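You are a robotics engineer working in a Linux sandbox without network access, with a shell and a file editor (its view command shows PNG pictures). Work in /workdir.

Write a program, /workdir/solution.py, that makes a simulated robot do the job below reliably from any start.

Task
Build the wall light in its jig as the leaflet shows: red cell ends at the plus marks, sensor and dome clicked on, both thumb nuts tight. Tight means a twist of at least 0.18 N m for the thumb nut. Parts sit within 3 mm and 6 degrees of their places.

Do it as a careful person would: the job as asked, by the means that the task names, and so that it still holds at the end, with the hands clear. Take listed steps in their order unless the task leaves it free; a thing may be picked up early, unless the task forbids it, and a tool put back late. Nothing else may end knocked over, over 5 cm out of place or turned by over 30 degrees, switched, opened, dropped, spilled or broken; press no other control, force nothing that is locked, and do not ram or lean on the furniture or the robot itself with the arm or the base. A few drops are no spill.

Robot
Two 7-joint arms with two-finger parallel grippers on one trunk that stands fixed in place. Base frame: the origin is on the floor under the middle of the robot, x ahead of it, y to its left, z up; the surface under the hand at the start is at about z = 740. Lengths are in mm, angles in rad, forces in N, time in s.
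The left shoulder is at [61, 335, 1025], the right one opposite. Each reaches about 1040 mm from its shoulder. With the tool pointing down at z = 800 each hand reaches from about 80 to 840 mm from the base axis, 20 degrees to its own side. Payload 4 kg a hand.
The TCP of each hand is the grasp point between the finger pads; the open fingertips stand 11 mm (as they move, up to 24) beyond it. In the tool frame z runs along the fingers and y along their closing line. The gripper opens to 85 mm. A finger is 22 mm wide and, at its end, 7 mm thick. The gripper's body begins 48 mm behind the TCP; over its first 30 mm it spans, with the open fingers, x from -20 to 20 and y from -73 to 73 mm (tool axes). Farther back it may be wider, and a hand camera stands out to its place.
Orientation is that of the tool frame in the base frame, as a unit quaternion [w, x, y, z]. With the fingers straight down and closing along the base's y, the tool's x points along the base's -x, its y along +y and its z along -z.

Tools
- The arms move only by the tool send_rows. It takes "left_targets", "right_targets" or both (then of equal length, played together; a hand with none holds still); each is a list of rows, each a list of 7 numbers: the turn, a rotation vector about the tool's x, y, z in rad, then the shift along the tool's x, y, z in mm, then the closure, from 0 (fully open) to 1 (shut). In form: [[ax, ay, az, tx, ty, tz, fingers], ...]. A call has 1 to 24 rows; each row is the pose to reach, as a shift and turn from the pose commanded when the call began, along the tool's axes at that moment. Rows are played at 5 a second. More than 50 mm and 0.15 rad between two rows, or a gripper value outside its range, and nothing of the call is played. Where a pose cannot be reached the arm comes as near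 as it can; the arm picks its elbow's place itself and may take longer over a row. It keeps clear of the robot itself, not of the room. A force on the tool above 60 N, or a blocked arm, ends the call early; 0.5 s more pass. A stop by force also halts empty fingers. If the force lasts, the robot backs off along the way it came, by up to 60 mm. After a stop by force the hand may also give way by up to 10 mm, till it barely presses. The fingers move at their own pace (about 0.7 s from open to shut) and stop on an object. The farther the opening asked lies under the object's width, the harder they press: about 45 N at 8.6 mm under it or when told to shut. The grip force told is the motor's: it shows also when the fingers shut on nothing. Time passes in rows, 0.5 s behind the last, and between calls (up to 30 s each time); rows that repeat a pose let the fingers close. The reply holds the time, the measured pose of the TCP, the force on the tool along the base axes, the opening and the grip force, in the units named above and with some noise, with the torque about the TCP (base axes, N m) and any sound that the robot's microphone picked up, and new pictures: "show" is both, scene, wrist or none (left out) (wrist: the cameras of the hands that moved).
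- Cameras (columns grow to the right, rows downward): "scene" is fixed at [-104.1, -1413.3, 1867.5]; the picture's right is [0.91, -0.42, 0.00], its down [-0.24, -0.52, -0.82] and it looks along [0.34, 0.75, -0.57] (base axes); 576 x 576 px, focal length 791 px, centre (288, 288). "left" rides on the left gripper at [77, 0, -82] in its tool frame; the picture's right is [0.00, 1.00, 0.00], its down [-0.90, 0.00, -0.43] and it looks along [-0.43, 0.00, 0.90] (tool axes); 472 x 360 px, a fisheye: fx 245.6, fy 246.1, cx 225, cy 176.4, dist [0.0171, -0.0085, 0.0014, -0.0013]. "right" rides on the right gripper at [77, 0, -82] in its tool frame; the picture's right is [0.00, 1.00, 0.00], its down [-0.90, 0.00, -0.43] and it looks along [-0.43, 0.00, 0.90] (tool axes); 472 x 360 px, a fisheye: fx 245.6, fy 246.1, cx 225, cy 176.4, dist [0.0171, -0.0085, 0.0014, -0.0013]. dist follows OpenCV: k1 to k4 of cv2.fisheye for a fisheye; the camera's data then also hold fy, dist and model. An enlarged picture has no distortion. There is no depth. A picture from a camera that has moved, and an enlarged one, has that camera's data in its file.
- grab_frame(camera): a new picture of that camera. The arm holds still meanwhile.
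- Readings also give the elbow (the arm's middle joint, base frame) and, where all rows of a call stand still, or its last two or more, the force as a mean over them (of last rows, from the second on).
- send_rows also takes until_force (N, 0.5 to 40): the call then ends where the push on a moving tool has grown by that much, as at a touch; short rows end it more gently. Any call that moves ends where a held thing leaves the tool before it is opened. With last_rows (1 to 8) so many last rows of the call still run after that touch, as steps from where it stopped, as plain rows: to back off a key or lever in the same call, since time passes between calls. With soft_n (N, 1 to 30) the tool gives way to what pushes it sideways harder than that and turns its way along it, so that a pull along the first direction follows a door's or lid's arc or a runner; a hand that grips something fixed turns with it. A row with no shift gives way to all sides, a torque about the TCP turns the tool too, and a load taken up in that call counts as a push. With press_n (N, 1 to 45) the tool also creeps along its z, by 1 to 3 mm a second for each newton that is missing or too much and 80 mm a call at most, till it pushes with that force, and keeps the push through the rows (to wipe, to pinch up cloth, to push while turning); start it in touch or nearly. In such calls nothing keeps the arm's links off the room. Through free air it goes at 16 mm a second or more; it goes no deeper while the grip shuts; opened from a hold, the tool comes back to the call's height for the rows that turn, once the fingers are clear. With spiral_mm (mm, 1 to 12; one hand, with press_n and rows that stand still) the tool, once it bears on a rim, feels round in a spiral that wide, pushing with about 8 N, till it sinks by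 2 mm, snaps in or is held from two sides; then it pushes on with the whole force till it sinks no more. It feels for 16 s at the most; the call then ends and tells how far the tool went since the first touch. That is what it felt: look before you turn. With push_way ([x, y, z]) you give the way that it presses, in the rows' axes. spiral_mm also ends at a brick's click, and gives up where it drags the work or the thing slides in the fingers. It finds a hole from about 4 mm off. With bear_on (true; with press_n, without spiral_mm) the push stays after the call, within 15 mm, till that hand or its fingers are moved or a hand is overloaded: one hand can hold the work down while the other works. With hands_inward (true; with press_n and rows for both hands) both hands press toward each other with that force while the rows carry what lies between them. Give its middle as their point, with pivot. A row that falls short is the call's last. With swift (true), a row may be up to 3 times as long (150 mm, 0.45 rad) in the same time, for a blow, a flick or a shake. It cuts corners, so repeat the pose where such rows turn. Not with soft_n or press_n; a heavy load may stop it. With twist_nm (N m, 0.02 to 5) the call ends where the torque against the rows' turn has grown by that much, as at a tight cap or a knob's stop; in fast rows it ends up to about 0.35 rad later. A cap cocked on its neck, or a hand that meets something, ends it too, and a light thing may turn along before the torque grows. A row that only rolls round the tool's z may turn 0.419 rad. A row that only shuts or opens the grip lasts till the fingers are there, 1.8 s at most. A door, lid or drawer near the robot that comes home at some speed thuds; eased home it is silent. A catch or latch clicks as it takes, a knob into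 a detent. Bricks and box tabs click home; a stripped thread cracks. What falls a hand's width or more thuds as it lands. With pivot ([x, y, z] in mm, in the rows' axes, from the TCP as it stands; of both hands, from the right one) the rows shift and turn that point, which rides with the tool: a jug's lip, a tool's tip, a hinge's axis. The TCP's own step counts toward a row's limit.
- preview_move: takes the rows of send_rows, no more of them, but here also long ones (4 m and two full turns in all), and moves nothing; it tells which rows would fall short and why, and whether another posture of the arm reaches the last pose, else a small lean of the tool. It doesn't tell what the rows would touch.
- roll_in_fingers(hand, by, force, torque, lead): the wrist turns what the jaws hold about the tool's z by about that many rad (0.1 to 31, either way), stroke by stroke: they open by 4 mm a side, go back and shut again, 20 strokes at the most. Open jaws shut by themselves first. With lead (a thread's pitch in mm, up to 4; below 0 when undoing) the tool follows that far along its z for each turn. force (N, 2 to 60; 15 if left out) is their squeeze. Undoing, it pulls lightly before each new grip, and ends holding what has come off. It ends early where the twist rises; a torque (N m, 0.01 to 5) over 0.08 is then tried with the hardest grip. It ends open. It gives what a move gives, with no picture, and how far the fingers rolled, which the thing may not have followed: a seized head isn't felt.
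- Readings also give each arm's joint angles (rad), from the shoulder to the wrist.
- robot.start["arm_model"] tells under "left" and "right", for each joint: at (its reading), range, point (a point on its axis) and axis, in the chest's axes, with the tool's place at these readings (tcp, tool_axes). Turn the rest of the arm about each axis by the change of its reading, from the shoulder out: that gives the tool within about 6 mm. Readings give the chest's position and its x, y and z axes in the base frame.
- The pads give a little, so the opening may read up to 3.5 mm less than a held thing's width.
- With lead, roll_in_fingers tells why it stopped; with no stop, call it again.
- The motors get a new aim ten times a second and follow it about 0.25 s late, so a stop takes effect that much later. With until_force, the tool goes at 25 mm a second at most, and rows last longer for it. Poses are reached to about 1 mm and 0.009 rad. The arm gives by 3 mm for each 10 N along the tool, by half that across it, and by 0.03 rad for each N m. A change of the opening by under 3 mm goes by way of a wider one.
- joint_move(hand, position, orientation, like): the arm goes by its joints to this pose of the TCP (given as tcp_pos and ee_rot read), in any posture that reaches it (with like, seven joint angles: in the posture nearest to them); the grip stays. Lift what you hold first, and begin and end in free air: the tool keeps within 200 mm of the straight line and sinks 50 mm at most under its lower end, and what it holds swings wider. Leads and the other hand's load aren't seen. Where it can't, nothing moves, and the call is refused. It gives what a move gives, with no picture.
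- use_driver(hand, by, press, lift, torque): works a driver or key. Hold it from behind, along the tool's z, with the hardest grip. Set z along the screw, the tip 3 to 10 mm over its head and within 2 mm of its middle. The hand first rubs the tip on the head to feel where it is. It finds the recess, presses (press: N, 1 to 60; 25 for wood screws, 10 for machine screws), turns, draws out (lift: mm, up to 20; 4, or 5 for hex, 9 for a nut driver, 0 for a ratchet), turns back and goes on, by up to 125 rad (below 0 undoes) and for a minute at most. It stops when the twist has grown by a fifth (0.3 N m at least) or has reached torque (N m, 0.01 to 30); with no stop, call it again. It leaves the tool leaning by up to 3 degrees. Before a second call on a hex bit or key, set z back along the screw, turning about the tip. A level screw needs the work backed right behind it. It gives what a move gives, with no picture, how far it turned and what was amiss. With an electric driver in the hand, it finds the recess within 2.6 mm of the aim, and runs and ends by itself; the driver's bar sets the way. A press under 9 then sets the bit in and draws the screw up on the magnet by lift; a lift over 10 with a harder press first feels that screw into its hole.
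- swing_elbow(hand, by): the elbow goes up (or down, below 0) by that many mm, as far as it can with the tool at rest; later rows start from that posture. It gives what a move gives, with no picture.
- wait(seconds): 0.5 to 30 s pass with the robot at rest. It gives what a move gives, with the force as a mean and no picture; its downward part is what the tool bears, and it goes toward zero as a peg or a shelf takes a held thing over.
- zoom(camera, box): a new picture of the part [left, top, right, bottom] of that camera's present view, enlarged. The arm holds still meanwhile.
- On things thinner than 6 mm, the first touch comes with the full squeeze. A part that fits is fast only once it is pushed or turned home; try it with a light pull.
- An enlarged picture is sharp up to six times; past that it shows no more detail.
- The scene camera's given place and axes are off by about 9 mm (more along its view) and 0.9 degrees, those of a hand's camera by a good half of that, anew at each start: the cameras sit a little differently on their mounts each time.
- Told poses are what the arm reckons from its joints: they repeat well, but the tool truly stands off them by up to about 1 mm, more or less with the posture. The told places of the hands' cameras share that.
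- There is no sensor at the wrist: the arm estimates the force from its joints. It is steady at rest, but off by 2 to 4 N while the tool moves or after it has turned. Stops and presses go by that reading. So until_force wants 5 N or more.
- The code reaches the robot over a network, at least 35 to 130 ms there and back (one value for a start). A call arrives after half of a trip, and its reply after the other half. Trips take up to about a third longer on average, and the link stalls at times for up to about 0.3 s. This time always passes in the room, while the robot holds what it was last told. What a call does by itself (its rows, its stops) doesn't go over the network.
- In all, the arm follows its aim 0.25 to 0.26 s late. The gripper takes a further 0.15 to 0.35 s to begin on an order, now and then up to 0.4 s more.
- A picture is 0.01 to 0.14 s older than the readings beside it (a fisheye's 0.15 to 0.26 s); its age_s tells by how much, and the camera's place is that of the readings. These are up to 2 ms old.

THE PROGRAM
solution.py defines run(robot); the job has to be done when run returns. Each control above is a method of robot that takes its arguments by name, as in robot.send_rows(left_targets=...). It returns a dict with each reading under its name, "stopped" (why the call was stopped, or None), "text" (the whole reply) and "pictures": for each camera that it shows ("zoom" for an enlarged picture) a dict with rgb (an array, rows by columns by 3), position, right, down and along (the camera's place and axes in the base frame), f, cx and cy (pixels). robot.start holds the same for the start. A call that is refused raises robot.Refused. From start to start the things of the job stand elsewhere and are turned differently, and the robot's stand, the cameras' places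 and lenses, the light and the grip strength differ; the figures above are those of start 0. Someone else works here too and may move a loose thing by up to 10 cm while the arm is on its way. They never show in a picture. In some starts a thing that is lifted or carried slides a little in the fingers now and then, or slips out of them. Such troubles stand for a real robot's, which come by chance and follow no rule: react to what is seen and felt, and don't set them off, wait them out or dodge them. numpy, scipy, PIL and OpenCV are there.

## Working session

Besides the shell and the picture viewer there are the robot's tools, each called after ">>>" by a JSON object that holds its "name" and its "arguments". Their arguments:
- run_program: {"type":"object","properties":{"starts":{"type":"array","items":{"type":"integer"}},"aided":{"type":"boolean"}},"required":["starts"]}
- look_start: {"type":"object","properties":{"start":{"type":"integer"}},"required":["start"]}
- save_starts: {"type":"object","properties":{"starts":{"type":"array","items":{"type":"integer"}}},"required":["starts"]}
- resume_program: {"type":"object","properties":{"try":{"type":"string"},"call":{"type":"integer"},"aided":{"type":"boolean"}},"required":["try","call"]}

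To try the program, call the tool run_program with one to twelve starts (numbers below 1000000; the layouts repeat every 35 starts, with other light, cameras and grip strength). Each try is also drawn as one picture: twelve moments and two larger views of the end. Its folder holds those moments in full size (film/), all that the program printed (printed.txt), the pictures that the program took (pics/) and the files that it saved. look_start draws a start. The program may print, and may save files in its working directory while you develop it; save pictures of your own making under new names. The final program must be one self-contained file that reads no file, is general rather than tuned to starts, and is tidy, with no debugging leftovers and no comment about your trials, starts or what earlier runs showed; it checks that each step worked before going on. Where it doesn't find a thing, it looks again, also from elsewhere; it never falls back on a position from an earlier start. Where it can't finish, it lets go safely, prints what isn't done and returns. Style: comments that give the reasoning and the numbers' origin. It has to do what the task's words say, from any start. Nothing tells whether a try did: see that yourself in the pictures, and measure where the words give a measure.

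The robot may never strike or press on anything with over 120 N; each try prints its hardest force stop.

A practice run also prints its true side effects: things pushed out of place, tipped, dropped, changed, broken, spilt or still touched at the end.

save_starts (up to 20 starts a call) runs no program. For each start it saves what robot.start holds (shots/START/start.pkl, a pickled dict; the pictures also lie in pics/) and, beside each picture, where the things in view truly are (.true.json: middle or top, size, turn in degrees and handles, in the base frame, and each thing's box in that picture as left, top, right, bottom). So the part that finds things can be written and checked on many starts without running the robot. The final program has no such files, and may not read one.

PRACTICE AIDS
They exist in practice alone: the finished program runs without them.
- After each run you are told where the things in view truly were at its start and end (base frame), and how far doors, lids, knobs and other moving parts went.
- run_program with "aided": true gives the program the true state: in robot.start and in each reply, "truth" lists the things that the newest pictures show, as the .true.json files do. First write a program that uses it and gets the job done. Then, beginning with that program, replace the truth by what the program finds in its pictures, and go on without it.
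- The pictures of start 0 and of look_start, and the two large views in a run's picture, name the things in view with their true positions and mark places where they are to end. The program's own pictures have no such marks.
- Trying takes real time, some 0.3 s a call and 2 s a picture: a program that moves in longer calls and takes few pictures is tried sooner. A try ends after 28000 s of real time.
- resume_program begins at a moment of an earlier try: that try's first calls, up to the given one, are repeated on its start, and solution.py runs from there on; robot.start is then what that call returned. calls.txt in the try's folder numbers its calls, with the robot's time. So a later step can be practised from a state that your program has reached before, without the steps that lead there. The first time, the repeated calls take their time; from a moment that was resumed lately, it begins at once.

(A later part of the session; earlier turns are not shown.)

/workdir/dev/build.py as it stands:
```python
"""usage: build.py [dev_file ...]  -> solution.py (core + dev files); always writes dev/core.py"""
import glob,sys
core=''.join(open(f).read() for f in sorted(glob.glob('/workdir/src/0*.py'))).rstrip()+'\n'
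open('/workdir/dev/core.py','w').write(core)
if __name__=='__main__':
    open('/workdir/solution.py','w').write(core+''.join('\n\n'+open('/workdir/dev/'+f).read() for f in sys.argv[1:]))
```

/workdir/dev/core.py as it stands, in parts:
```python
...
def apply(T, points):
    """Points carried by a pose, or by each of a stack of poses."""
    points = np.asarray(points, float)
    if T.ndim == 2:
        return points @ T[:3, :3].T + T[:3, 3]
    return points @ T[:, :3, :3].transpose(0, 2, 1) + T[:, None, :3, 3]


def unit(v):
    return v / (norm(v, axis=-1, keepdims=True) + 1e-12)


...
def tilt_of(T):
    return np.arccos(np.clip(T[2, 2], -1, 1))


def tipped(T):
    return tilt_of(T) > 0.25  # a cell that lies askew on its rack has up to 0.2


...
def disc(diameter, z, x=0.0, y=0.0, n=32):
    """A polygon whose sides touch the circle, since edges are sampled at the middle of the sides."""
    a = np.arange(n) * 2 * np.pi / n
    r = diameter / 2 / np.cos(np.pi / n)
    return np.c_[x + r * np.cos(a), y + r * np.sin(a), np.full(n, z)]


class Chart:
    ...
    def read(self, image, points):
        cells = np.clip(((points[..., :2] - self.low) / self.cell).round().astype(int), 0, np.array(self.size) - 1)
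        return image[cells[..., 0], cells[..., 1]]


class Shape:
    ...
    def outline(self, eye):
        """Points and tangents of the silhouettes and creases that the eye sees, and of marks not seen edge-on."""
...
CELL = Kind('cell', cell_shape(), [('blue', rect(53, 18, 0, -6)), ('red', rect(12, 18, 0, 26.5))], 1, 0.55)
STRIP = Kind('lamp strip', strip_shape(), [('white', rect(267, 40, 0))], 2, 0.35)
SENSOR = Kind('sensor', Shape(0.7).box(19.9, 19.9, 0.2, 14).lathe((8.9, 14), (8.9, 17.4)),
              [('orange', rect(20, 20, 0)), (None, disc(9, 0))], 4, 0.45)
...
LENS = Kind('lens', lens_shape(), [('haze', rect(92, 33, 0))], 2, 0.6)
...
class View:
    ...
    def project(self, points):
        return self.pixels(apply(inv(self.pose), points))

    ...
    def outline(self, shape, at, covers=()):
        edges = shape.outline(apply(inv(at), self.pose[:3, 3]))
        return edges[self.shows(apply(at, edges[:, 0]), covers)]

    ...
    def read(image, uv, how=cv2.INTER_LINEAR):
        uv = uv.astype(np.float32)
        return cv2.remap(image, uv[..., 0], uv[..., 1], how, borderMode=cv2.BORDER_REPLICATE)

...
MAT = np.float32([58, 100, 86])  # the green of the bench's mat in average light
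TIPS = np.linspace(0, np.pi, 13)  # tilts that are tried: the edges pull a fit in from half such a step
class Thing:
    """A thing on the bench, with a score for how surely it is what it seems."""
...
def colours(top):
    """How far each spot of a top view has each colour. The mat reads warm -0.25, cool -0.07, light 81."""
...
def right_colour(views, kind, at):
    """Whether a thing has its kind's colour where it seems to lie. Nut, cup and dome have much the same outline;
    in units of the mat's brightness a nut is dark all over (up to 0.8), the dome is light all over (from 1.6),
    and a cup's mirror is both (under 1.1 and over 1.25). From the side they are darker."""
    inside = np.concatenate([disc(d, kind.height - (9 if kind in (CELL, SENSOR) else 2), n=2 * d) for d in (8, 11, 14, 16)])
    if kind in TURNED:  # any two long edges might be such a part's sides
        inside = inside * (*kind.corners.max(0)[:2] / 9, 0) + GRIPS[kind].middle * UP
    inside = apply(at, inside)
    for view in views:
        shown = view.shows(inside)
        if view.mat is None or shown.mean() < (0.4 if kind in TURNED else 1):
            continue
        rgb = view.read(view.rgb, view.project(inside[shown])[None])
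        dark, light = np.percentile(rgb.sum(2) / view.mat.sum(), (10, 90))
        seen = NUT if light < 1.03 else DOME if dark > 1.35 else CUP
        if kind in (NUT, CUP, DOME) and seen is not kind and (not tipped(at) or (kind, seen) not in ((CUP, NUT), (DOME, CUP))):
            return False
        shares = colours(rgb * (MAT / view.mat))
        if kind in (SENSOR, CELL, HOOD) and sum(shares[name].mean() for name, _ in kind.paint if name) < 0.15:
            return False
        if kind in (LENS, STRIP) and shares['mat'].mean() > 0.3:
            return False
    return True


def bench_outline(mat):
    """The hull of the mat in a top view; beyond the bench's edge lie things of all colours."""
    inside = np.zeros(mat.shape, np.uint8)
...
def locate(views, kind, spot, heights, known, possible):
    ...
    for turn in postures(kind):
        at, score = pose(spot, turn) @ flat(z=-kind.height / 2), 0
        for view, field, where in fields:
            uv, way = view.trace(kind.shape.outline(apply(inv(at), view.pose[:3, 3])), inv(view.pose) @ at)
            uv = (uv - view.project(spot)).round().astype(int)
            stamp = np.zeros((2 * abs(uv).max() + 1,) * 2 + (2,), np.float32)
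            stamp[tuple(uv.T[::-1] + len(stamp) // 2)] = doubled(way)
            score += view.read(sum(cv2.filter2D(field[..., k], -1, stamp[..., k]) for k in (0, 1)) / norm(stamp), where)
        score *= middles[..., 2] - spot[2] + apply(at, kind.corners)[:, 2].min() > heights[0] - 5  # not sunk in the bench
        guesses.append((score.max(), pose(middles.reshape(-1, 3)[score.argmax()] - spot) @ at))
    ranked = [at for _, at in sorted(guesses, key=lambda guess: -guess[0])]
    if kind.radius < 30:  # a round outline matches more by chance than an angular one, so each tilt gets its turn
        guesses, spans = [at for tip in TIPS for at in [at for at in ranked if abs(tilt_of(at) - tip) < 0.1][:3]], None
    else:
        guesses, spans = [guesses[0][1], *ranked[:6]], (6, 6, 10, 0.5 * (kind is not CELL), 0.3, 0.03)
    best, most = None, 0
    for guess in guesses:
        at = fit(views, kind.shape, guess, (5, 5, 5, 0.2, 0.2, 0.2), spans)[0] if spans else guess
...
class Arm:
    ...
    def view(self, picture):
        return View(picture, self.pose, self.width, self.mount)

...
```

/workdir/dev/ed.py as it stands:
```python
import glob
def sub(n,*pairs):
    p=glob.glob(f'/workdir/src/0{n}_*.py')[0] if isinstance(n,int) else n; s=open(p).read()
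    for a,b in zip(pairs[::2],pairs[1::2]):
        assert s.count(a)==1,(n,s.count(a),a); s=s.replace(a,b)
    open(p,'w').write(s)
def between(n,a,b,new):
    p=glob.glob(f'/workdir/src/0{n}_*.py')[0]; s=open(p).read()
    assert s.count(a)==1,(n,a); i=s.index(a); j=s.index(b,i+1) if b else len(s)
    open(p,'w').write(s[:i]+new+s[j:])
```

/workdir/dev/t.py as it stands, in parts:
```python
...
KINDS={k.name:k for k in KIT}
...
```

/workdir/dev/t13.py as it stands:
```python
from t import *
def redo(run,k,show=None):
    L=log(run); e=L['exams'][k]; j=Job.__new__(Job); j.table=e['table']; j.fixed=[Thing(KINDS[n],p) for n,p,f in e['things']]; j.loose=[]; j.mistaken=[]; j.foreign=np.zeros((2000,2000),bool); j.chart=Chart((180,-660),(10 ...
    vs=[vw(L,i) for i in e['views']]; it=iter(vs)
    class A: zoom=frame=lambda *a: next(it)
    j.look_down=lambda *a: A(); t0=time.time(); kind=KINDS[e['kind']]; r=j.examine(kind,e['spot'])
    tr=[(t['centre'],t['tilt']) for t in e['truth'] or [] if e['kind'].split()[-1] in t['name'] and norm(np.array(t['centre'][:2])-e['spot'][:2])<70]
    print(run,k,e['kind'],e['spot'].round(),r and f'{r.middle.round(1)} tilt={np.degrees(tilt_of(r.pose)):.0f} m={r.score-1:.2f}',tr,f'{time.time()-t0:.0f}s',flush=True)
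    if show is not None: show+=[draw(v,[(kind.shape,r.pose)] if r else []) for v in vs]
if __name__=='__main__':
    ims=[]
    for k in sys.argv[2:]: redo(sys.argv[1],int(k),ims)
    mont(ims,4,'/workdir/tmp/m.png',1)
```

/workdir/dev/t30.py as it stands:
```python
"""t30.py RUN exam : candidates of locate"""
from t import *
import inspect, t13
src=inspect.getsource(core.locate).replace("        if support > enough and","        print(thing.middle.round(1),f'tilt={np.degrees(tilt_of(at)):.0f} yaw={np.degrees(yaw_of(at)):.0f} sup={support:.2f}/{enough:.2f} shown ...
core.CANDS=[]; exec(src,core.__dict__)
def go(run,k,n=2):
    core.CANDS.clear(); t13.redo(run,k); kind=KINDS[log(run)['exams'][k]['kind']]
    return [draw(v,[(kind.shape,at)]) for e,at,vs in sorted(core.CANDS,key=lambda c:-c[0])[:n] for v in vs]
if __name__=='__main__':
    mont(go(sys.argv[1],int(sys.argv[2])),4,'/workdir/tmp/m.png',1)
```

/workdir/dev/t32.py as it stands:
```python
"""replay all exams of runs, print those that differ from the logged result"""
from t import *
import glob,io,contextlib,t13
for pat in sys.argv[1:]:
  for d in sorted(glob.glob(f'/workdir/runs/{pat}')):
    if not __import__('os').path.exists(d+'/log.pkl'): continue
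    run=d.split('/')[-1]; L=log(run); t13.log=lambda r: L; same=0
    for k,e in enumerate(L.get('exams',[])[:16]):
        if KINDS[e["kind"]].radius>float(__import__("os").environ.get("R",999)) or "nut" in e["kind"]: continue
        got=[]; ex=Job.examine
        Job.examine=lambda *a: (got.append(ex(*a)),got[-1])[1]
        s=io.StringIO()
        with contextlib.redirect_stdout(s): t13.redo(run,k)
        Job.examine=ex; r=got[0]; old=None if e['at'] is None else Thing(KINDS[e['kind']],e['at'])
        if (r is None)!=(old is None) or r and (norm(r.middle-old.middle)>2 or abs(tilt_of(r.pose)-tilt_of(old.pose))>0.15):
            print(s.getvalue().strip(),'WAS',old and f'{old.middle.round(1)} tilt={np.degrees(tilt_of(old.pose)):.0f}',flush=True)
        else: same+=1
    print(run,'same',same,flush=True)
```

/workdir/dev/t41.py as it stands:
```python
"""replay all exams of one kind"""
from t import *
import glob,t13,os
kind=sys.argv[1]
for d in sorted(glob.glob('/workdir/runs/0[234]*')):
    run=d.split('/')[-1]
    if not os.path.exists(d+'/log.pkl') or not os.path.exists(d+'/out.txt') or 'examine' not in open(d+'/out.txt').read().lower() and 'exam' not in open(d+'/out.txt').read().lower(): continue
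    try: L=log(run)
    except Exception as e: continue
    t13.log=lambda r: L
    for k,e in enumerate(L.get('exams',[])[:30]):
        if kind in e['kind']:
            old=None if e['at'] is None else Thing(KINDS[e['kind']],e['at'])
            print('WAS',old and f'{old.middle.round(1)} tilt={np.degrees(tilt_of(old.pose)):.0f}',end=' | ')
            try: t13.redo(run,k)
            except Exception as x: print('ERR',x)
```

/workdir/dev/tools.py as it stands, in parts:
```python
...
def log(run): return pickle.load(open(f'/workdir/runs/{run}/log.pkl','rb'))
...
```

```bash
cd /workdir/dev; cat > t43.py <<'E'
from t import *
from PIL import Image
import t30
def crop(v,kind,at,r=70,s=5):
    uv=v.project(Thing(kind,at).middle).round().astype(int)
    raw=np.pad((np.clip(v.rgb/255,0,1)**0.8*255).astype(np.uint8),((r,r),(r,r),(0,0)))[uv[1]:uv[1]+2*r,uv[0]:uv[0]+2*r]
    big=cv2.resize(raw,None,fx=s,fy=s,interpolation=cv2.INTER_CUBIC)
    for p in v.project(apply(at,v.outline(kind.shape,at)[:,0])):
        cv2.circle(big,((p-uv+r+0.5)*s-0.5).round().astype(int).tolist(),1,(255,0,255),-1)
    return big
if __name__=='__main__':
    rows=[]
    for k in map(int,sys.argv[2:]):
        t30.go(sys.argv[1],k); kind=KINDS[log(sys.argv[1])['exams'][k]['kind']]
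        rows.append(np.hstack([crop(v,kind,at,80,3) for e,at,vs in sorted(core.CANDS,key=lambda c:-c[0])[:2] for v in vs]))
    Image.fromarray(np.vstack(rows)).save('/workdir/tmp/m.png')
E
python t43.py 046_start48 1 2 | sort -t= -k6 -n -r | head -24
```

```text
[466.6  50.5 749.3] tilt=86 yaw=-150 sup=0.48/0.34 shown=516/516 ev=195 True True
[652.6 112.2 752.8] tilt=32 yaw=22 sup=0.48/0.34 shown=510/570 ev=194 True True
[466.7  50.4 747.8] tilt=90 yaw=-150 sup=0.51/0.34 shown=450/450 ev=185 True True
[468.3  47.6 752.4] tilt=94 yaw=101 sup=0.48/0.34 shown=476/476 ev=182 True True
[466.6  50.4 752.8] tilt=86 yaw=102 sup=0.49/0.34 shown=468/468 ev=182 True True
[468.3  47.  752.2] tilt=92 yaw=126 sup=0.47/0.34 shown=478/478 ev=177 True True
[468.2  47.5 752.2] tilt=94 yaw=109 sup=0.47/0.34 shown=476/476 ev=175 True True
[466.5  50.3 752.7] tilt=86 yaw=109 sup=0.47/0.34 shown=468/468 ev=173 True True
[651.  111.8 749.5] tilt=142 yaw=-66 sup=0.52/0.34 shown=401/456 ev=168 True True
[651.  111.6 750.2] tilt=148 yaw=21 sup=0.52/0.34 shown=398/456 ev=168 True True
[651.  111.6 750.2] tilt=147 yaw=21 sup=0.52/0.34 shown=398/456 ev=167 True True
[650.7 112.6 750. ] tilt=148 yaw=-68 sup=0.51/0.34 shown=411/456 ev=167 True True
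[466.7  49.4 752.1] tilt=92 yaw=-46 sup=0.47/0.34 shown=442/442 ev=165 True True
[652.5 112.5 752.8] tilt=33 yaw=113 sup=0.41/0.34 shown=513/571 ev=158 True True
[652.3 113.  752.7] tilt=32 yaw=25 sup=0.40/0.34 shown=527/572 ev=157 True True
[651.  111.8 749.6] tilt=142 yaw=22 sup=0.47/0.34 shown=399/456 ev=149 True True
[652.6 112.8 751.8] tilt=39 yaw=22 sup=0.39/0.34 shown=518/572 ev=148 True True
[466.7  49.  751.2] tilt=92 yaw=-46 sup=0.43/0.34 shown=442/442 ev=146 True True
[466.7  50.5 747.9] tilt=177 yaw=120 sup=0.41/0.34 shown=456/456 ev=144 True True
[465.7  50.7 748.1] tilt=6 yaw=123 sup=0.35/0.34 shown=570/570 ev=143 True True
[651.1 112.5 748. ] tilt=155 yaw=-68 sup=0.45/0.34 shown=404/456 ev=142 True True
[466.5  50.5 750.9] tilt=3 yaw=-150 sup=0.35/0.34 shown=570/570 ev=140 True True
[649.  112.1 751.5] tilt=65 yaw=-167 sup=0.36/0.34 shown=526/554 ev=138 True True
[652.8 112.7 752.2] tilt=38 yaw=22 sup=0.37/0.34 shown=513/570 ev=137 True True
```

View /workdir/tmp/m.png

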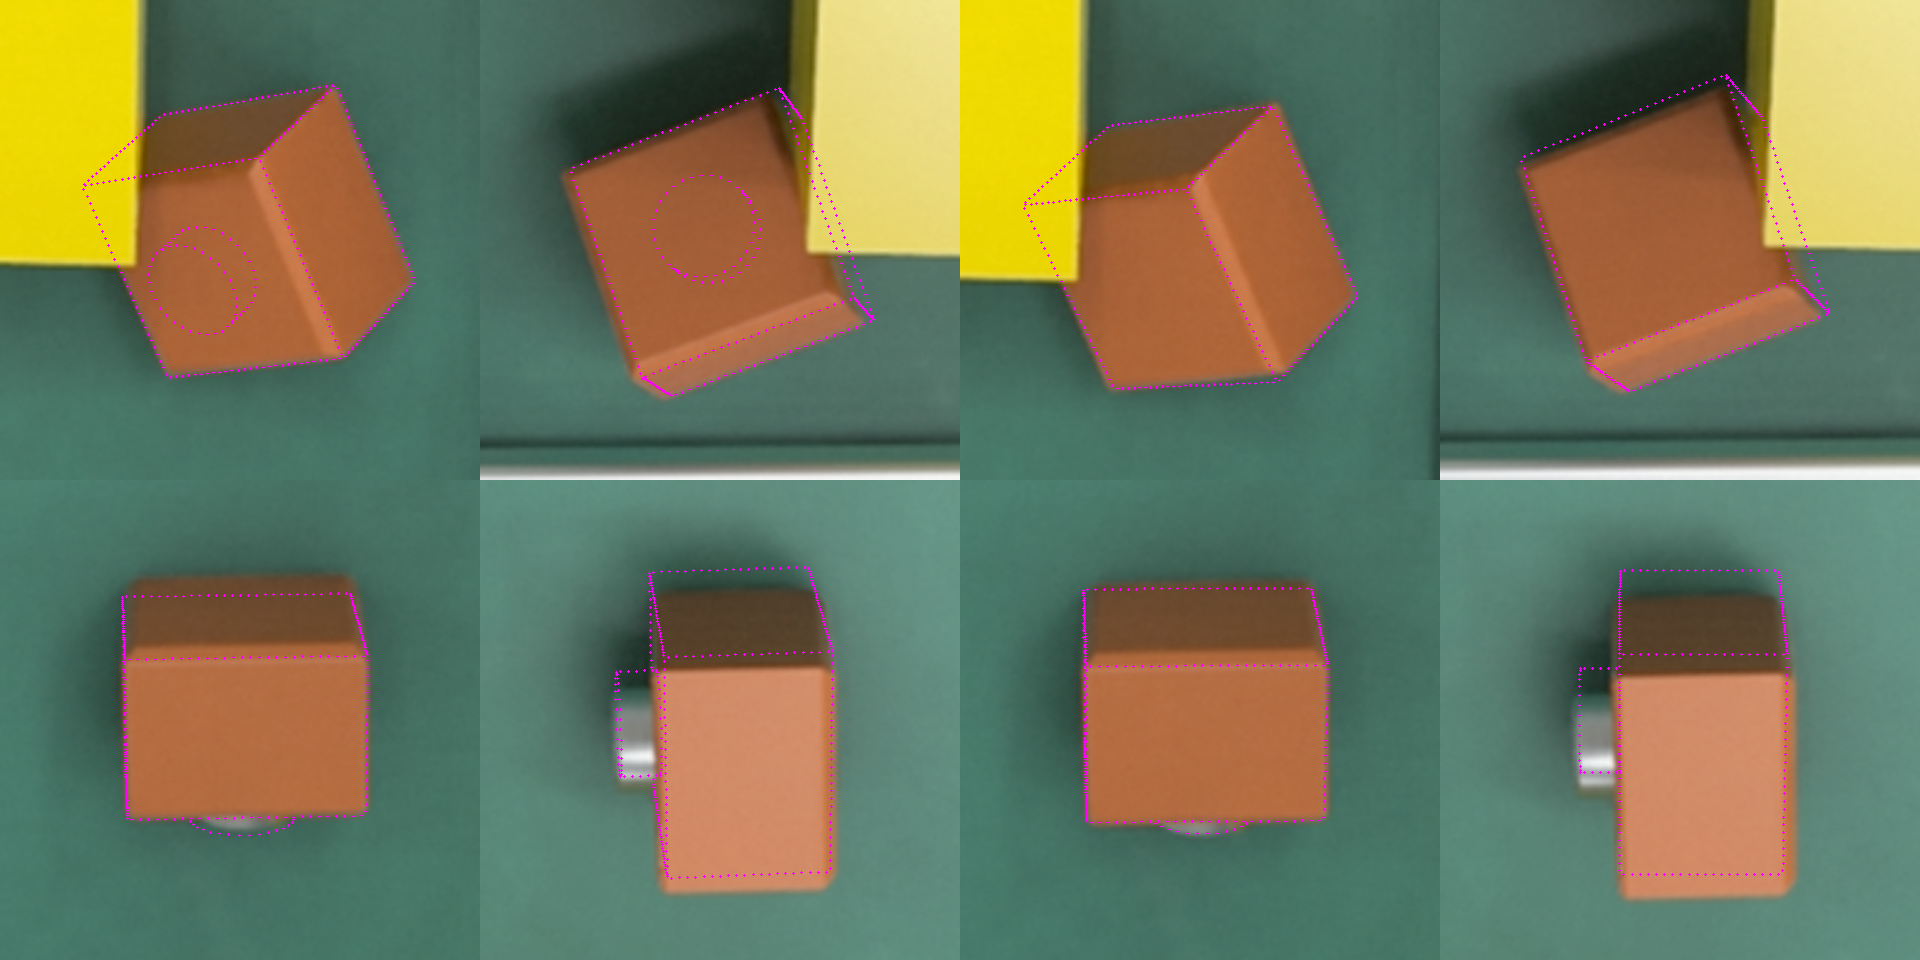

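```bash
cd /workdir/dev; PYTHONPATH=. python - <<'E'
from ed import *
sub(4,"        score *= middles[..., 2] - spot[2] + apply(at, kind.corners)[:, 2].min() > heights[0] - 5  # not sunk in the bench\n","",
"""        if kind in (LENS, STRIP) and shares['mat'].mean() > 0.3:
            return False
""","""        if kind in (LENS, STRIP) and shares['mat'].mean() > 0.3:
            return False
        if kind is SENSOR and tipped(at) and unit((view.pose - at)[:3, 3]) @ at[:3, 2] > 0.3:  # only its cap tells which way up
            cap = view.read(view.rgb, view.project(apply(at, disc(4, kind.height)))[None])
            if colours(cap * (MAT / view.mat))['orange'].mean() > 0.7:
                return False
""")
E
python t13.py 046_start48 1 2; python t13.py 031_start28 11;  python t13.py 048_start42 9 10 11; python t13.py 031_start25 6 8; python t13.py 039_start25 0 1 2; python t13.py 046_start39 6 7; python t13.py 031_start3 7 8; timeout 300 python t41.py sensor
```

```text
046_start48 1 sensor [651. 114. 748.] [651.  111.8 749.5] tilt=142 m=1.16 [([651.0, 111.0, 750.0], 147)] 6s
046_start48 2 sensor [468.  50. 748.] [466.6  50.5 749.3] tilt=86 m=1.06 [([466.0, 48.0, 750.0], 90)] 6s
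031_start28 11 lens [ 631. -208.  745.] [ 633.2 -208.9  755.5] tilt=155 m=0.74 [([630.0, -208.0, 748.0], 26)] 9s
048_start42 9 thumb nut [527. 264. 740.] [520.4 264.  754.5] tilt=90 m=0.83 [] 2s
048_start42 10 thumb nut [487. 263. 740.] [520.5 264.1 754. ] tilt=90 m=0.81 [] 2s
048_start42 11 thumb nut [425.  -1. 748.] [424.9  -1.3 751.7] tilt=89 m=0.76 [] 2s
031_start25 6 thumb nut [ 542. -187.  748.] [ 542.1 -187.2  752.9] tilt=89 m=0.68 [] 2s
031_start25 8 thumb nut [ 529. -161.  816.] [ 542.  -186.9  752.7] tilt=90 m=0.70 [] 2s
039_start25 0 thumb nut [ 534. -187.  748.] [ 541.5 -187.5  754.5] tilt=90 m=0.69 [([541.0, -187.0, 753.0], 90)] 2s
039_start25 1 thumb nut [ 539. -187.  748.] [ 541.5 -187.5  754.1] tilt=90 m=0.90 [] 2s
039_start25 2 thumb nut [ 546. -188.  748.] [ 542.  -186.9  752.5] tilt=89 m=0.79 [] 2s
046_start39 6 dome [ 508. -173.  749.] [ 507.4 -173.6  749.4] tilt=0 m=0.73 [([508.0, -173.0, 749.0], 0)] 2s
046_start39 7 thumb nut [617. 186. 748.] [616.3 185.9 747.2] tilt=177 m=0.75 [([615.0, 185.0, 747.0], 180)] 2s
031_start3 7 lens [634. 174. 748.] [583.  204.9 785.6] tilt=0 m=0.71 [([583.0, 205.0, 786.0], 0)] 8s
031_start3 8 lens [585. 205. 785.] [582.7 204.8 784.8] tilt=1 m=0.68 [([583.0, 205.0, 786.0], 0)] 9s
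WAS None | 025_start2 0 sensor [532. -35. 746.] None [] 6s
WAS None | 025_start2 1 sensor [532.  15. 746.] None [] 6s
WAS None | 025_start2 2 sensor [532.  65. 746.] None [] 6s
WAS None | 025_start2 3 sensor [532. 115. 746.] None [] 5s
WAS None | 025_start2 4 sensor [532. 165. 746.] None [] 6s
WAS None | 025_start2 5 sensor [532. 215. 746.] None [] 6s
WAS [ 589.9 -519.6  753. ] tilt=162 | 025_start2 6 sensor [ 588. -522.  748.] None [] 5s
WAS [415.8   7.2 751.2] tilt=109 | 025_start2 7 sensor [416.   6. 748.] None [] 5s
WAS [419.5   6.2 753.9] tilt=153 | 025_start2 8 sensor [416.   3. 748.] None [] 5s
WAS None | 025_start2 9 sensor [416.   5. 748.] None [] 6s
WAS None | 025_start2 10 sensor [532.  15. 746.] None [] 6s
WAS None | 025_start2 11 sensor [532. -35. 746.] None [] 6s
WAS None | 025_start2 12 sensor [532.  65. 746.] None [] 6s
WAS None | 025_start2 13 sensor [532. 115. 746.] None [] 6s
WAS None | 025_start2 14 sensor [532. 165. 746.] None [] 6s
WAS None | 025_start2 15 sensor [532. 215. 746.] None [] 6s
WAS [662.  426.  748.7] tilt=0 | 025_start2 16 sensor [662. 427. 748.] [662.3 426.1 748.7] tilt=0 m=1.43 [([663.0, 427.0, 749.0], 0)] 5s
WAS [450.4  51.8 748.7] tilt=0 | 031_start24 3 sensor [450.  52. 748.] [450.4  51.8 748.7] tilt=0 m=1.63 [([451.0, 51.0, 749.0], 0)] 6s
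WAS [473.5   6.4 748.7] tilt=0 | 031_start25 2 sensor [474.   6. 748.] [473.5   6.4 748.7] tilt=0 m=1.62 [([472.0, 6.0, 749.0], 0)] 6s
WAS [772.1 316.2 748.7] tilt=0 | 031_start28 1 sensor [772. 315. 749.] [772.1 316.2 748.7] tilt=0 m=1.29 [([772.0, 315.0, 749.0], 0)] 6s
WAS [584.2  88.9 783.6] tilt=1 | 031_start29 2 sensor [584.  89. 796.] [584.2  88.9 783.5] tilt=1 m=0.83 [([584.0, 89.0, 784.0], 0)] 7s
WAS [493.8 311.8 752.8] tilt=1 | 031_start3 2 sensor [495. 313. 749.] [493.8 311.8 752.7] tilt=1 m=1.27 [([495.0, 313.0, 749.0], 0)] 6s
WAS None | 031_start30 3 sensor [645.  45. 748.] None [] 6s
WAS None | 031_start30 4 sensor [582.  -1. 748.] None [([533.0, 40.0, 784.0], 0)] 6s
WAS None | 031_start30 5 sensor [696.  41. 748.] None [] 6s
WAS [531.9  40.6 782.3] tilt=1 | 031_start30 6 sensor [532.  39. 796.] [531.9  40.6 782.3] tilt=1 m=1.22 [([533.0, 40.0, 784.0], 0)] 7s
WAS [813.  332.8 748.7] tilt=0 | 031_start31 3 sensor [812. 333. 748.] [813.  332.8 748.7] tilt=0 m=1.31 [([812.0, 332.0, 749.0], 0)] 6s
WAS [665.6 180.6 748.7] tilt=0 | 031_start33 3 sensor [667. 181. 748.] [665.6 180.6 748.7] tilt=0 m=1.54 [([666.0, 181.0, 749.0], 0)] 5s
WAS [532.5 -60.1 783.1] tilt=1 | 046_start35 3 sensor [532. -61. 796.] [532.5 -60.1 783.1] tilt=1 m=0.91 [([533.0, -60.0, 784.0], 0)] 6s
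WAS [507.   69.6 748.7] tilt=0 | 046_start39 2 sensor [507.  68. 749.] [507.   69.6 748.7] tilt=0 m=1.33 [([506.0, 69.0, 749.0], 0)] 6s
WAS [651.  111.5 750.1] tilt=148 | 046_start48 1 sensor [651. 114. 748.] [651.  111.8 749.5] tilt=142 m=1.16 [([651.0, 111.0, 750.0], 147)] 7s
WAS [468.3  47.6 752.4] tilt=94 | 046_start48 2 sensor [468.  50. 748.] [466.6  50.5 749.3] tilt=86 m=1.06 [([466.0, 48.0, 750.0], 90)] 7s
WAS [683.3 157.2 748.7] tilt=0 | 046_start53 2 sensor [684. 158. 749.] [683.3 157.2 748.7] tilt=0 m=1.53 [([683.0, 157.0, 749.0], 0)] 6s
```

```bash
cd /workdir/dev; PYTHONPATH=. python - <<'E'
from ed import *
between(4,"    if kind.radius < 30:  # a round outline matches","    best, most = None, 0","""    # A round outline matches more by chance than an angular one, so each tilt gets its turn.
    guesses = [at for tip in TIPS for at in [at for at in ranked if abs(tilt_of(at) - tip) < 0.1][:4]]
    spans = None if kind.radius < 30 else (6, 6, 10, 0.5 * (kind is not CELL), 0.3, 0.03)
""")
E
python t30.py 031_start28 11; sed -i 's/ or "nut" in e\["kind"\]//' t32.py; (timeout 3000 python t32.py '046*' '047*' > /workdir/tmp/a.txt 2>&1 &) ; sleep 3; (timeout 3000 python t32.py '039*' '031*' > /workdir/tmp/b.txt 2>&1 &); sleep 540; cat /workdir/tmp/a.txt /workdir/tmp/b.txt
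```

```text
[ 643.3 -182.6  773.9] tilt=3 yaw=89 sup=0.09/0.36 shown=542/595 ev=-114 True False
[ 640.7 -212.5  760.8] tilt=13 yaw=-92 sup=0.07/0.36 shown=360/595 ev=-84 True False
[ 629.6 -208.2  747.8] tilt=26 yaw=-100 sup=0.73/0.36 shown=546/595 ev=233 True True
[ 639.3 -209.9  759.6] tilt=17 yaw=-97 sup=0.17/0.36 shown=339/521 ev=-43 True False
[ 633.2 -208.9  755.5] tilt=155 yaw=-100 sup=0.45/0.36 shown=1134/1183 ev=166 True True
[ 633.2 -208.9  755.5] tilt=155 yaw=-100 sup=0.45/0.36 shown=1134/1183 ev=166 True True
[ 633.2 -208.9  755.6] tilt=155 yaw=-100 sup=0.43/0.36 shown=1134/1183 ev=146 True True
[ 631.7 -207.4  744.2] tilt=154 yaw=-102 sup=0.24/0.36 shown=1027/1187 ev=-62 False True
031_start28 11 lens [ 631. -208.  745.] [ 629.6 -208.2  747.8] tilt=26 m=1.21 [([630.0, -208.0, 748.0], 26)] 12s
046_start35 same 8
046_start39 6 dome [ 508. -173.  749.] [ 508.3 -174.4  749.4] tilt=0 m=0.80 [([508.0, -173.0, 749.0], 0)] 3s WAS [ 507.5 -174.5  749.1] tilt=13
046_start39 same 7
046_start42 2 lamp strip [610.  25. 755.] [608.4  31.3 743.1] tilt=0 m=1.41 [([608.0, 30.0, 743.0], 0)] 33s WAS [608.4  31.3 738.9] tilt=4
046_start42 same 15
046_start48 2 sensor [468.  50. 748.] [466.6  50.5 749.3] tilt=86 m=1.06 [([466.0, 48.0, 750.0], 90)] 7s WAS [468.3  47.6 752.4] tilt=94
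046_start48 same 2
046_start53 same 8
046_start56 3 lamp strip [662. 101. 748.] [664.4  95.7 758.7] tilt=70 m=1.09 [([663.0, 95.0, 760.0], 70)] 34s WAS None
046_start56 4 lamp strip [713. 149. 748.] [663.6  95.7 760.5] tilt=68 m=0.97 [] 27s WAS None
046_start56 5 lamp strip [533.  65. 746.] None [] 29s WAS [553.3  98.9 793.6] tilt=162
046_start56 same 3
046_start61 same 12
046_start66 same 3
039_start25 same 3
031_start24 same 16
031_start25 6 thumb nut [ 542. -187.  748.] [ 542.1 -187.2  752.9] tilt=89 m=0.69 [] 3s WAS None
031_start25 8 thumb nut [ 529. -161.  816.] [ 542.  -186.9  752.7] tilt=90 m=0.70 [] 3s WAS None
031_start25 same 13
031_start28 same 16
031_start29 4 hood [705. -82. 748.] [696.9 -70.2 761.2] tilt=179 m=1.71 [([697.0, -71.0, 761.0], 180)] 31s WAS None
```

```bash
cd /workdir/dev; cat res.sh fault.py fast.py; ./res.sh 046_start42 325 fast.py
```

```text
#!/bin/bash
# usage: res.sh RUN_startS call [dev files]
cd /workdir/dev; r=$1; c=$2; shift 2; python build.py hook.py "$@"; sed -i "s/^RESUME = None.*/RESUME = ('$r', $c)/" ../solution.py
# dev only: let parts go on the way, to practise the recovery
_FT = dict(armed=False, hit=set(), rng=None, rate={CUP: 0.15, CELL: 0.25}, other=0.45)
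def _arm_fault(job, step):
    if _FT['rng'] is None: _FT['rng'] = np.random.default_rng(int(abs(job.arms[0].mount[0, 3]) * 1e4) + 1)
    _FT['armed'] = step not in _FT['hit'] and _FT['rng'].random() < _FT['rate'].get(step.kind, _FT['other'])
    _FT['hit'].add(step)
_wrap(Job, 'attempt', None, _arm_fault)
_go = Arm.go
def _go2(arm, poses, **how):
    if arm.load and not how and _FT['armed']:
        _FT['armed'] = False
        k = _FT['rng'].integers(5, len(poses) + 5); part = (poses + poses[-1:] * 5)[:k]
        if len(part) > 20: arm.play(part[:-20]); part = part[-20:]
        rows = arm.rows(part)
        for r in rows[-3:]: r[6] = 1 - (arm.width + 5) / 85
        arm.follow(arm.call('send_rows', **{arm.side + '_targets': rows}), part[-1])
        arm.play([arm.aim])
        _say('FAULT', arm.load.kind.name, f'{k}/{len(poses)}', (arm.pose @ arm.held)[:3, 3].round(), 'empty' if arm.empty else f'w={arm.width}')
        raise Failed('injected')
    _go(arm, poses, **how)
Arm.go = _go2
# dev only: leave the nuts on their studs unscrewed
def _screw(job, arm, step): arm.load = None; job.tight.add(step)
Job.screw = _screw
_seat = Job.seat
Job.seat = lambda job, step: raised(_seat(job, step), 5.2 * (step in job.tight))
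```

>>> {"name": "resume_program", "arguments": {"try": "046_start42", "call": 336}}

```text
start 42: the program ran to its end; ended at 835 s after 128 calls; force stops 0; side effects: none; picture: runs/049_start42/film.png
truly, at the start (base frame, mm): back case middle [623.0, 182.0, 771.0], turned -86.0 degrees; light hood middle [624.0, -220.0, 761.0], turned -100.0 degrees; lamp strip middle [715.0, 90.0, 755.0], turned -90.0 degrees; lithium cell middle [343.0, 167.0, 749.0], turned 62.0 degrees; lithium cell middle [427.0, 248.0, 749.0], turned 179.0 degrees; lithium cell middle [339.0, 30.0, 749.0], turned -36.0 degrees; driver board middle [734.0, 295.0, 749.0], turned -100.0 degrees; reflector cup middle [370.0, 93.0, 748.0], turned 176.0 degrees; reflector cup middle [420.0, -62.0, 748.0], turned -134.0 degrees; reflector cup middle [330.0, -195.0, 748.0], turned -96.0 degrees; reflector cup middle [532.0, -328.0, 748.0], turned -99.0 degrees; reflector cup middle [455.0, -126.0, 748.0], turned -61.0 degrees; reflector cup middle [571.0, -431.0, 748.0], turned 71.0 degrees; triple lens middle [715.0, -163.0, 745.0], turned -86.0 degrees; triple lens middle [854.0, -316.0, 745.0], turned 132.0 degrees; sensor block middle [813.0, 352.0, 749.0], turned 68.0 degrees
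truly, at the end (base frame, mm): back case middle [533.0, -10.0, 777.0], turned -90.0 degrees; light hood middle [534.0, -11.0, 779.0], turned -90.0 degrees; triple lens middle [534.0, -76.0, 786.0], turned -90.0 degrees; triple lens middle [534.0, 54.0, 786.0], turned 90.0 degrees; thumb nut middle [533.0, 117.0, 808.0], turned -75.0 degrees; thumb nut middle [534.0, -137.0, 808.0], turned -6.0 degrees; plug block middle [593.0, -620.0, 750.0], turned -90.0 degrees; lower shell middle [513.0, -691.0, 751.0], turned -90.0 degrees; torch battery middle [598.0, -690.0, 752.0], turned -90.0 degrees
```

```bash
cd /workdir/dev; cut -c1-170 ../runs/049_start42/out.txt | tail -60; tail -n +22 /workdir/tmp/b.txt; cat /workdir/tmp/b.txt | tail -8
```

```text
[64 719]   elbow [ 203.8  421.  1410. ] -> [ 199.9  397.  1416. ]
[66 722]   elbow [ 162.9  502.1 1395.1] -> [ 173.1  432.  1417. ]
[68 724]   elbow [ 173.1  432.  1417. ] -> [ 173.1  432.  1417. ]
[70 727] EXAMINE#6 v27 thumb nut [ 531. -136.  746.] -> None cpu=3
[77 740] EXAMINE#7 v29 thumb nut [527. 219. 740.] -> None cpu=3
[81 747] EXAMINE#8 v31 thumb nut [487. 218. 740.] -> None cpu=3
[85 754] EXAMINE#9 v33 thumb nut [527. 264. 740.] -> [520.7 263.9 753.8] tilt=90 m=0.76 cpu=2
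[85 754] STEP 17 thumb nut
[86 762] PICK thumb nut [521. 264. 754.] tilt=90 left cost=19.3 open=43 lean=[ -0. -49.   0.] yaw=103
[87 762]   fit#1 v34 thumb nut m=0.49 d=[-1.56  0.3  -1.19] [-1  0  1] z=755.3
[88 765]   lowered err=[0.2 0.2 0.2] [ 2  2 -2] F=[-0.6  1.   0.8]
[89 767]   gripped w=24.8 dheld=[-0.01 -0.06 -0.18] [-2  3 -1] F=[-0.2  0.5  0.4]
[89 767] PUTDOWN [420.   0. 740.]
[92 778]   elbow [  44.1  -72.9 1146. ] -> [ 169.1   -1.1 1260.1]
[93 780]   lowered err=[ 0.4 -0.4  0.2] [-2  0  2] F=[0.8 0.  3.4]
[95 783] STEP 17 thumb nut
[96 786] PICK thumb nut [420.   0. 748.] tilt=0 left cost=0.9 open=43 lean=[-0. -0.  0.] yaw=60
[97 786]   fit#2 v35 thumb nut m=0.60 d=[-3.24 -0.6  -1.38] [0 0 0] z=738.6
[98 790]   lowered err=[-0.1 -0.1 -0.8] [ 1 -2 -3] F=[0.5 0.3 0. ]
[100 791]   fit#3 v36 thumb nut m=0.60 d=[-1.38 -0.03 -1.16] [ 0 -2  0] z=738.8
[100 791]   gripped w=24.8 dheld=[-0.24 -0.01  0.66] [ 1 -1  3] F=[ 0.4  0.9 -0.2]
[102 795]   fit#4 v37 thumb nut m=0.63 d=[-0.71  0.02 -0.97] [ 0 -2  0] z=826.6
[102 795]   fit#5 v37 thumb nut m=0.63 d=[-1.08  0.05 -1.39] [ 0 -1  0] z=826.2
[102 795]   hold d=[-0.06  0.01 -0.17] [ 0 -2  0]
[102 795]   reg v37 err=[ 2.9 -0.1 -0.6] -0 m=0.40
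[102 795]   carrier d=[-0.06 -0.07  0.  ] [0 0 0] m=0.68
[104 798]    > send_rows {'until_force': 7} stopped in row 10 (left hand): the force on the tool changed by as much as was asked; the commanded pose now lies on the row's
[104 798]   lowered err=[-0.1  0.4  4.9] [ 1 -2  0] F=[-0.9  0.4  1.7]
[105 800]    > send_rows {'until_force': 7} stopped in row 4 (left hand): the force on the tool changed by as much as was asked; the commanded pose now lies on the row's 
[105 800]   lowered err=[-0.1  0.3  4.9] [ 1 -2  0] F=[-0.3  0.   0. ]
[105 800] INSERT thumb nut ok=True calls=3
[108 803]   reg v38 err=[ 2.8  0.3 -0.6] -2 m=0.51
[108 803]   carrier d=[-0.07 -0.09  0.  ] [ 0  0 -1] m=0.61
[108 803]   fit#6 v38 thumb nut m=0.62 d=[ 0.7   0.51 -0.36] [-3 -5  0] z=799.6
[108 803] SEAT thumb nut shows=True sits=True off=[ 0.77  0.6  -0.36] [-3 -5  0]
[108 803] STEP 18 thumb nut
[110 806]   elbow [ 232.   454.  1388.2] -> [ 223.   390.9 1408.1]
[112 809]   elbow [ 163.   490.  1399.9] -> [ 172.1  431.1 1418.1]
[114 811]   elbow [ 172.1  431.1 1418.1] -> [ 172.1  431.1 1418.1]
[115 815] PICK thumb nut [ 669. -446.  748.] tilt=0 right cost=0.5 open=43 lean=[-0. -0.  0.] yaw=15
[116 815]   fit#7 v39 thumb nut m=0.59 d=[-0.54 -1.46 -1.16] [0 0 0] z=738.8
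[117 818]   lowered err=[ 0.3 -0.8  0.4] [-2 -2  1] F=[ 0.6 -1.   1.8]
[119 820]   fit#8 v40 thumb nut m=0.50 d=[-1.12 -0.11 -0.49] [-10  -2   0] z=739.5
[119 820]   gripped w=25.6 dheld=[-0.86 -0.03 -0.54] [-8 -1 -1] F=[ 0.8 -1.6  1.6]
[121 824]   fit#9 v41 thumb nut m=0.51 d=[-0.37 -0.04 -0.46] [-1 -1  0] z=828.3
[121 824]   fit#10 v41 thumb nut m=0.54 d=[-0.27 -0.21 -0.44] [-14  -8   0] z=828.4
[121 824]   hold d=[ 0.01 -0.03 -0.  ] [-1 -1  0]
[121 824]   reg v41 err=[ 2.1  0.2 -0.3] -0 m=0.61
[121 824]   carrier d=[-0.21  0.01  0.  ] [0 0 1] m=0.63
[123 828]    > send_rows {'until_force': 7} stopped in row 10 (right hand): the force on the tool changed by as much as was asked; the commanded pose now lies on the row'
[123 828]   lowered err=[-0.2  0.   4.3] [-1 -3  0] F=[-1.2 -0.1  1. ]
[124 830]    > send_rows {'until_force': 7} stopped in row 4 (right hand): the force on the tool changed by as much as was asked; the commanded pose now lies on the row's
[124 830]   lowered err=[-0.2  0.   4.3] [-1 -3  0] F=[-0.4  0.1  0.5]
[124 830] INSERT thumb nut ok=True calls=3
[127 832]   reg v42 err=[ 2.5  0.1 -0.5] -3 m=0.61
[127 832]   carrier d=[-0.65 -0.04  0.  ] [0 0 0] m=0.69
[127 832]   fit#11 v42 thumb nut m=0.57 d=[ 0.1   0.29 -0.42] [-12   3   0] z=799.6
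[127 832] SEAT thumb nut shows=True sits=True off=[ 0.75  0.33 -0.42] [-12   3   0]
[127 832] PRINT The wall light is built.
[128 835] END real 411 cpu 32
031_start30 7 lens [470. 123. 748.] [474.1 118.1 750.2] tilt=171 m=0.85 [([475.0, 118.0, 750.0], 171)] 14s WAS None
031_start30 9 lens [712. 138. 748.] None [] 11s WAS [723.3  90.4 742.9] tilt=12
031_start30 11 lens [474. 107. 748.] [474.5 117.8 750.6] tilt=171 m=0.96 [([475.0, 118.0, 750.0], 171), ([534.0, 107.0, 786.0], 0)] 13s WAS [475.8 117.7 742. ] tilt=9
031_start30 12 lens [475. 117. 745.] [474.7 118.3 750.7] tilt=172 m=0.81 [([475.0, 118.0, 750.0], 171), ([533.0, 106.0, 786.0], 0)] 13s WAS None
031_start30 14 lens [712. 111. 748.] None [] 11s WAS [706.4  93.2 752.6] tilt=46
031_start30 15 lens [473. 122. 748.] [474.3 118.2 749.5] tilt=172 m=0.90 [([475.0, 118.0, 750.0], 171), ([533.0, 106.0, 786.0], 0)] 12s WAS None
031_start30 same 10
031_start31 8 hood [376.  62. 748.] [385.8  41.6 766.3] tilt=91 m=1.42 [([385.0, 41.0, 767.0], 90)] 19s WAS None
```

```bash
cd /workdir/dev; pkill -f t32.py; python build.py hook.py; grep -n "^RESUME" ../solution.py
```

```text
2042:RESUME = None  # (run, call number in out.txt)
```

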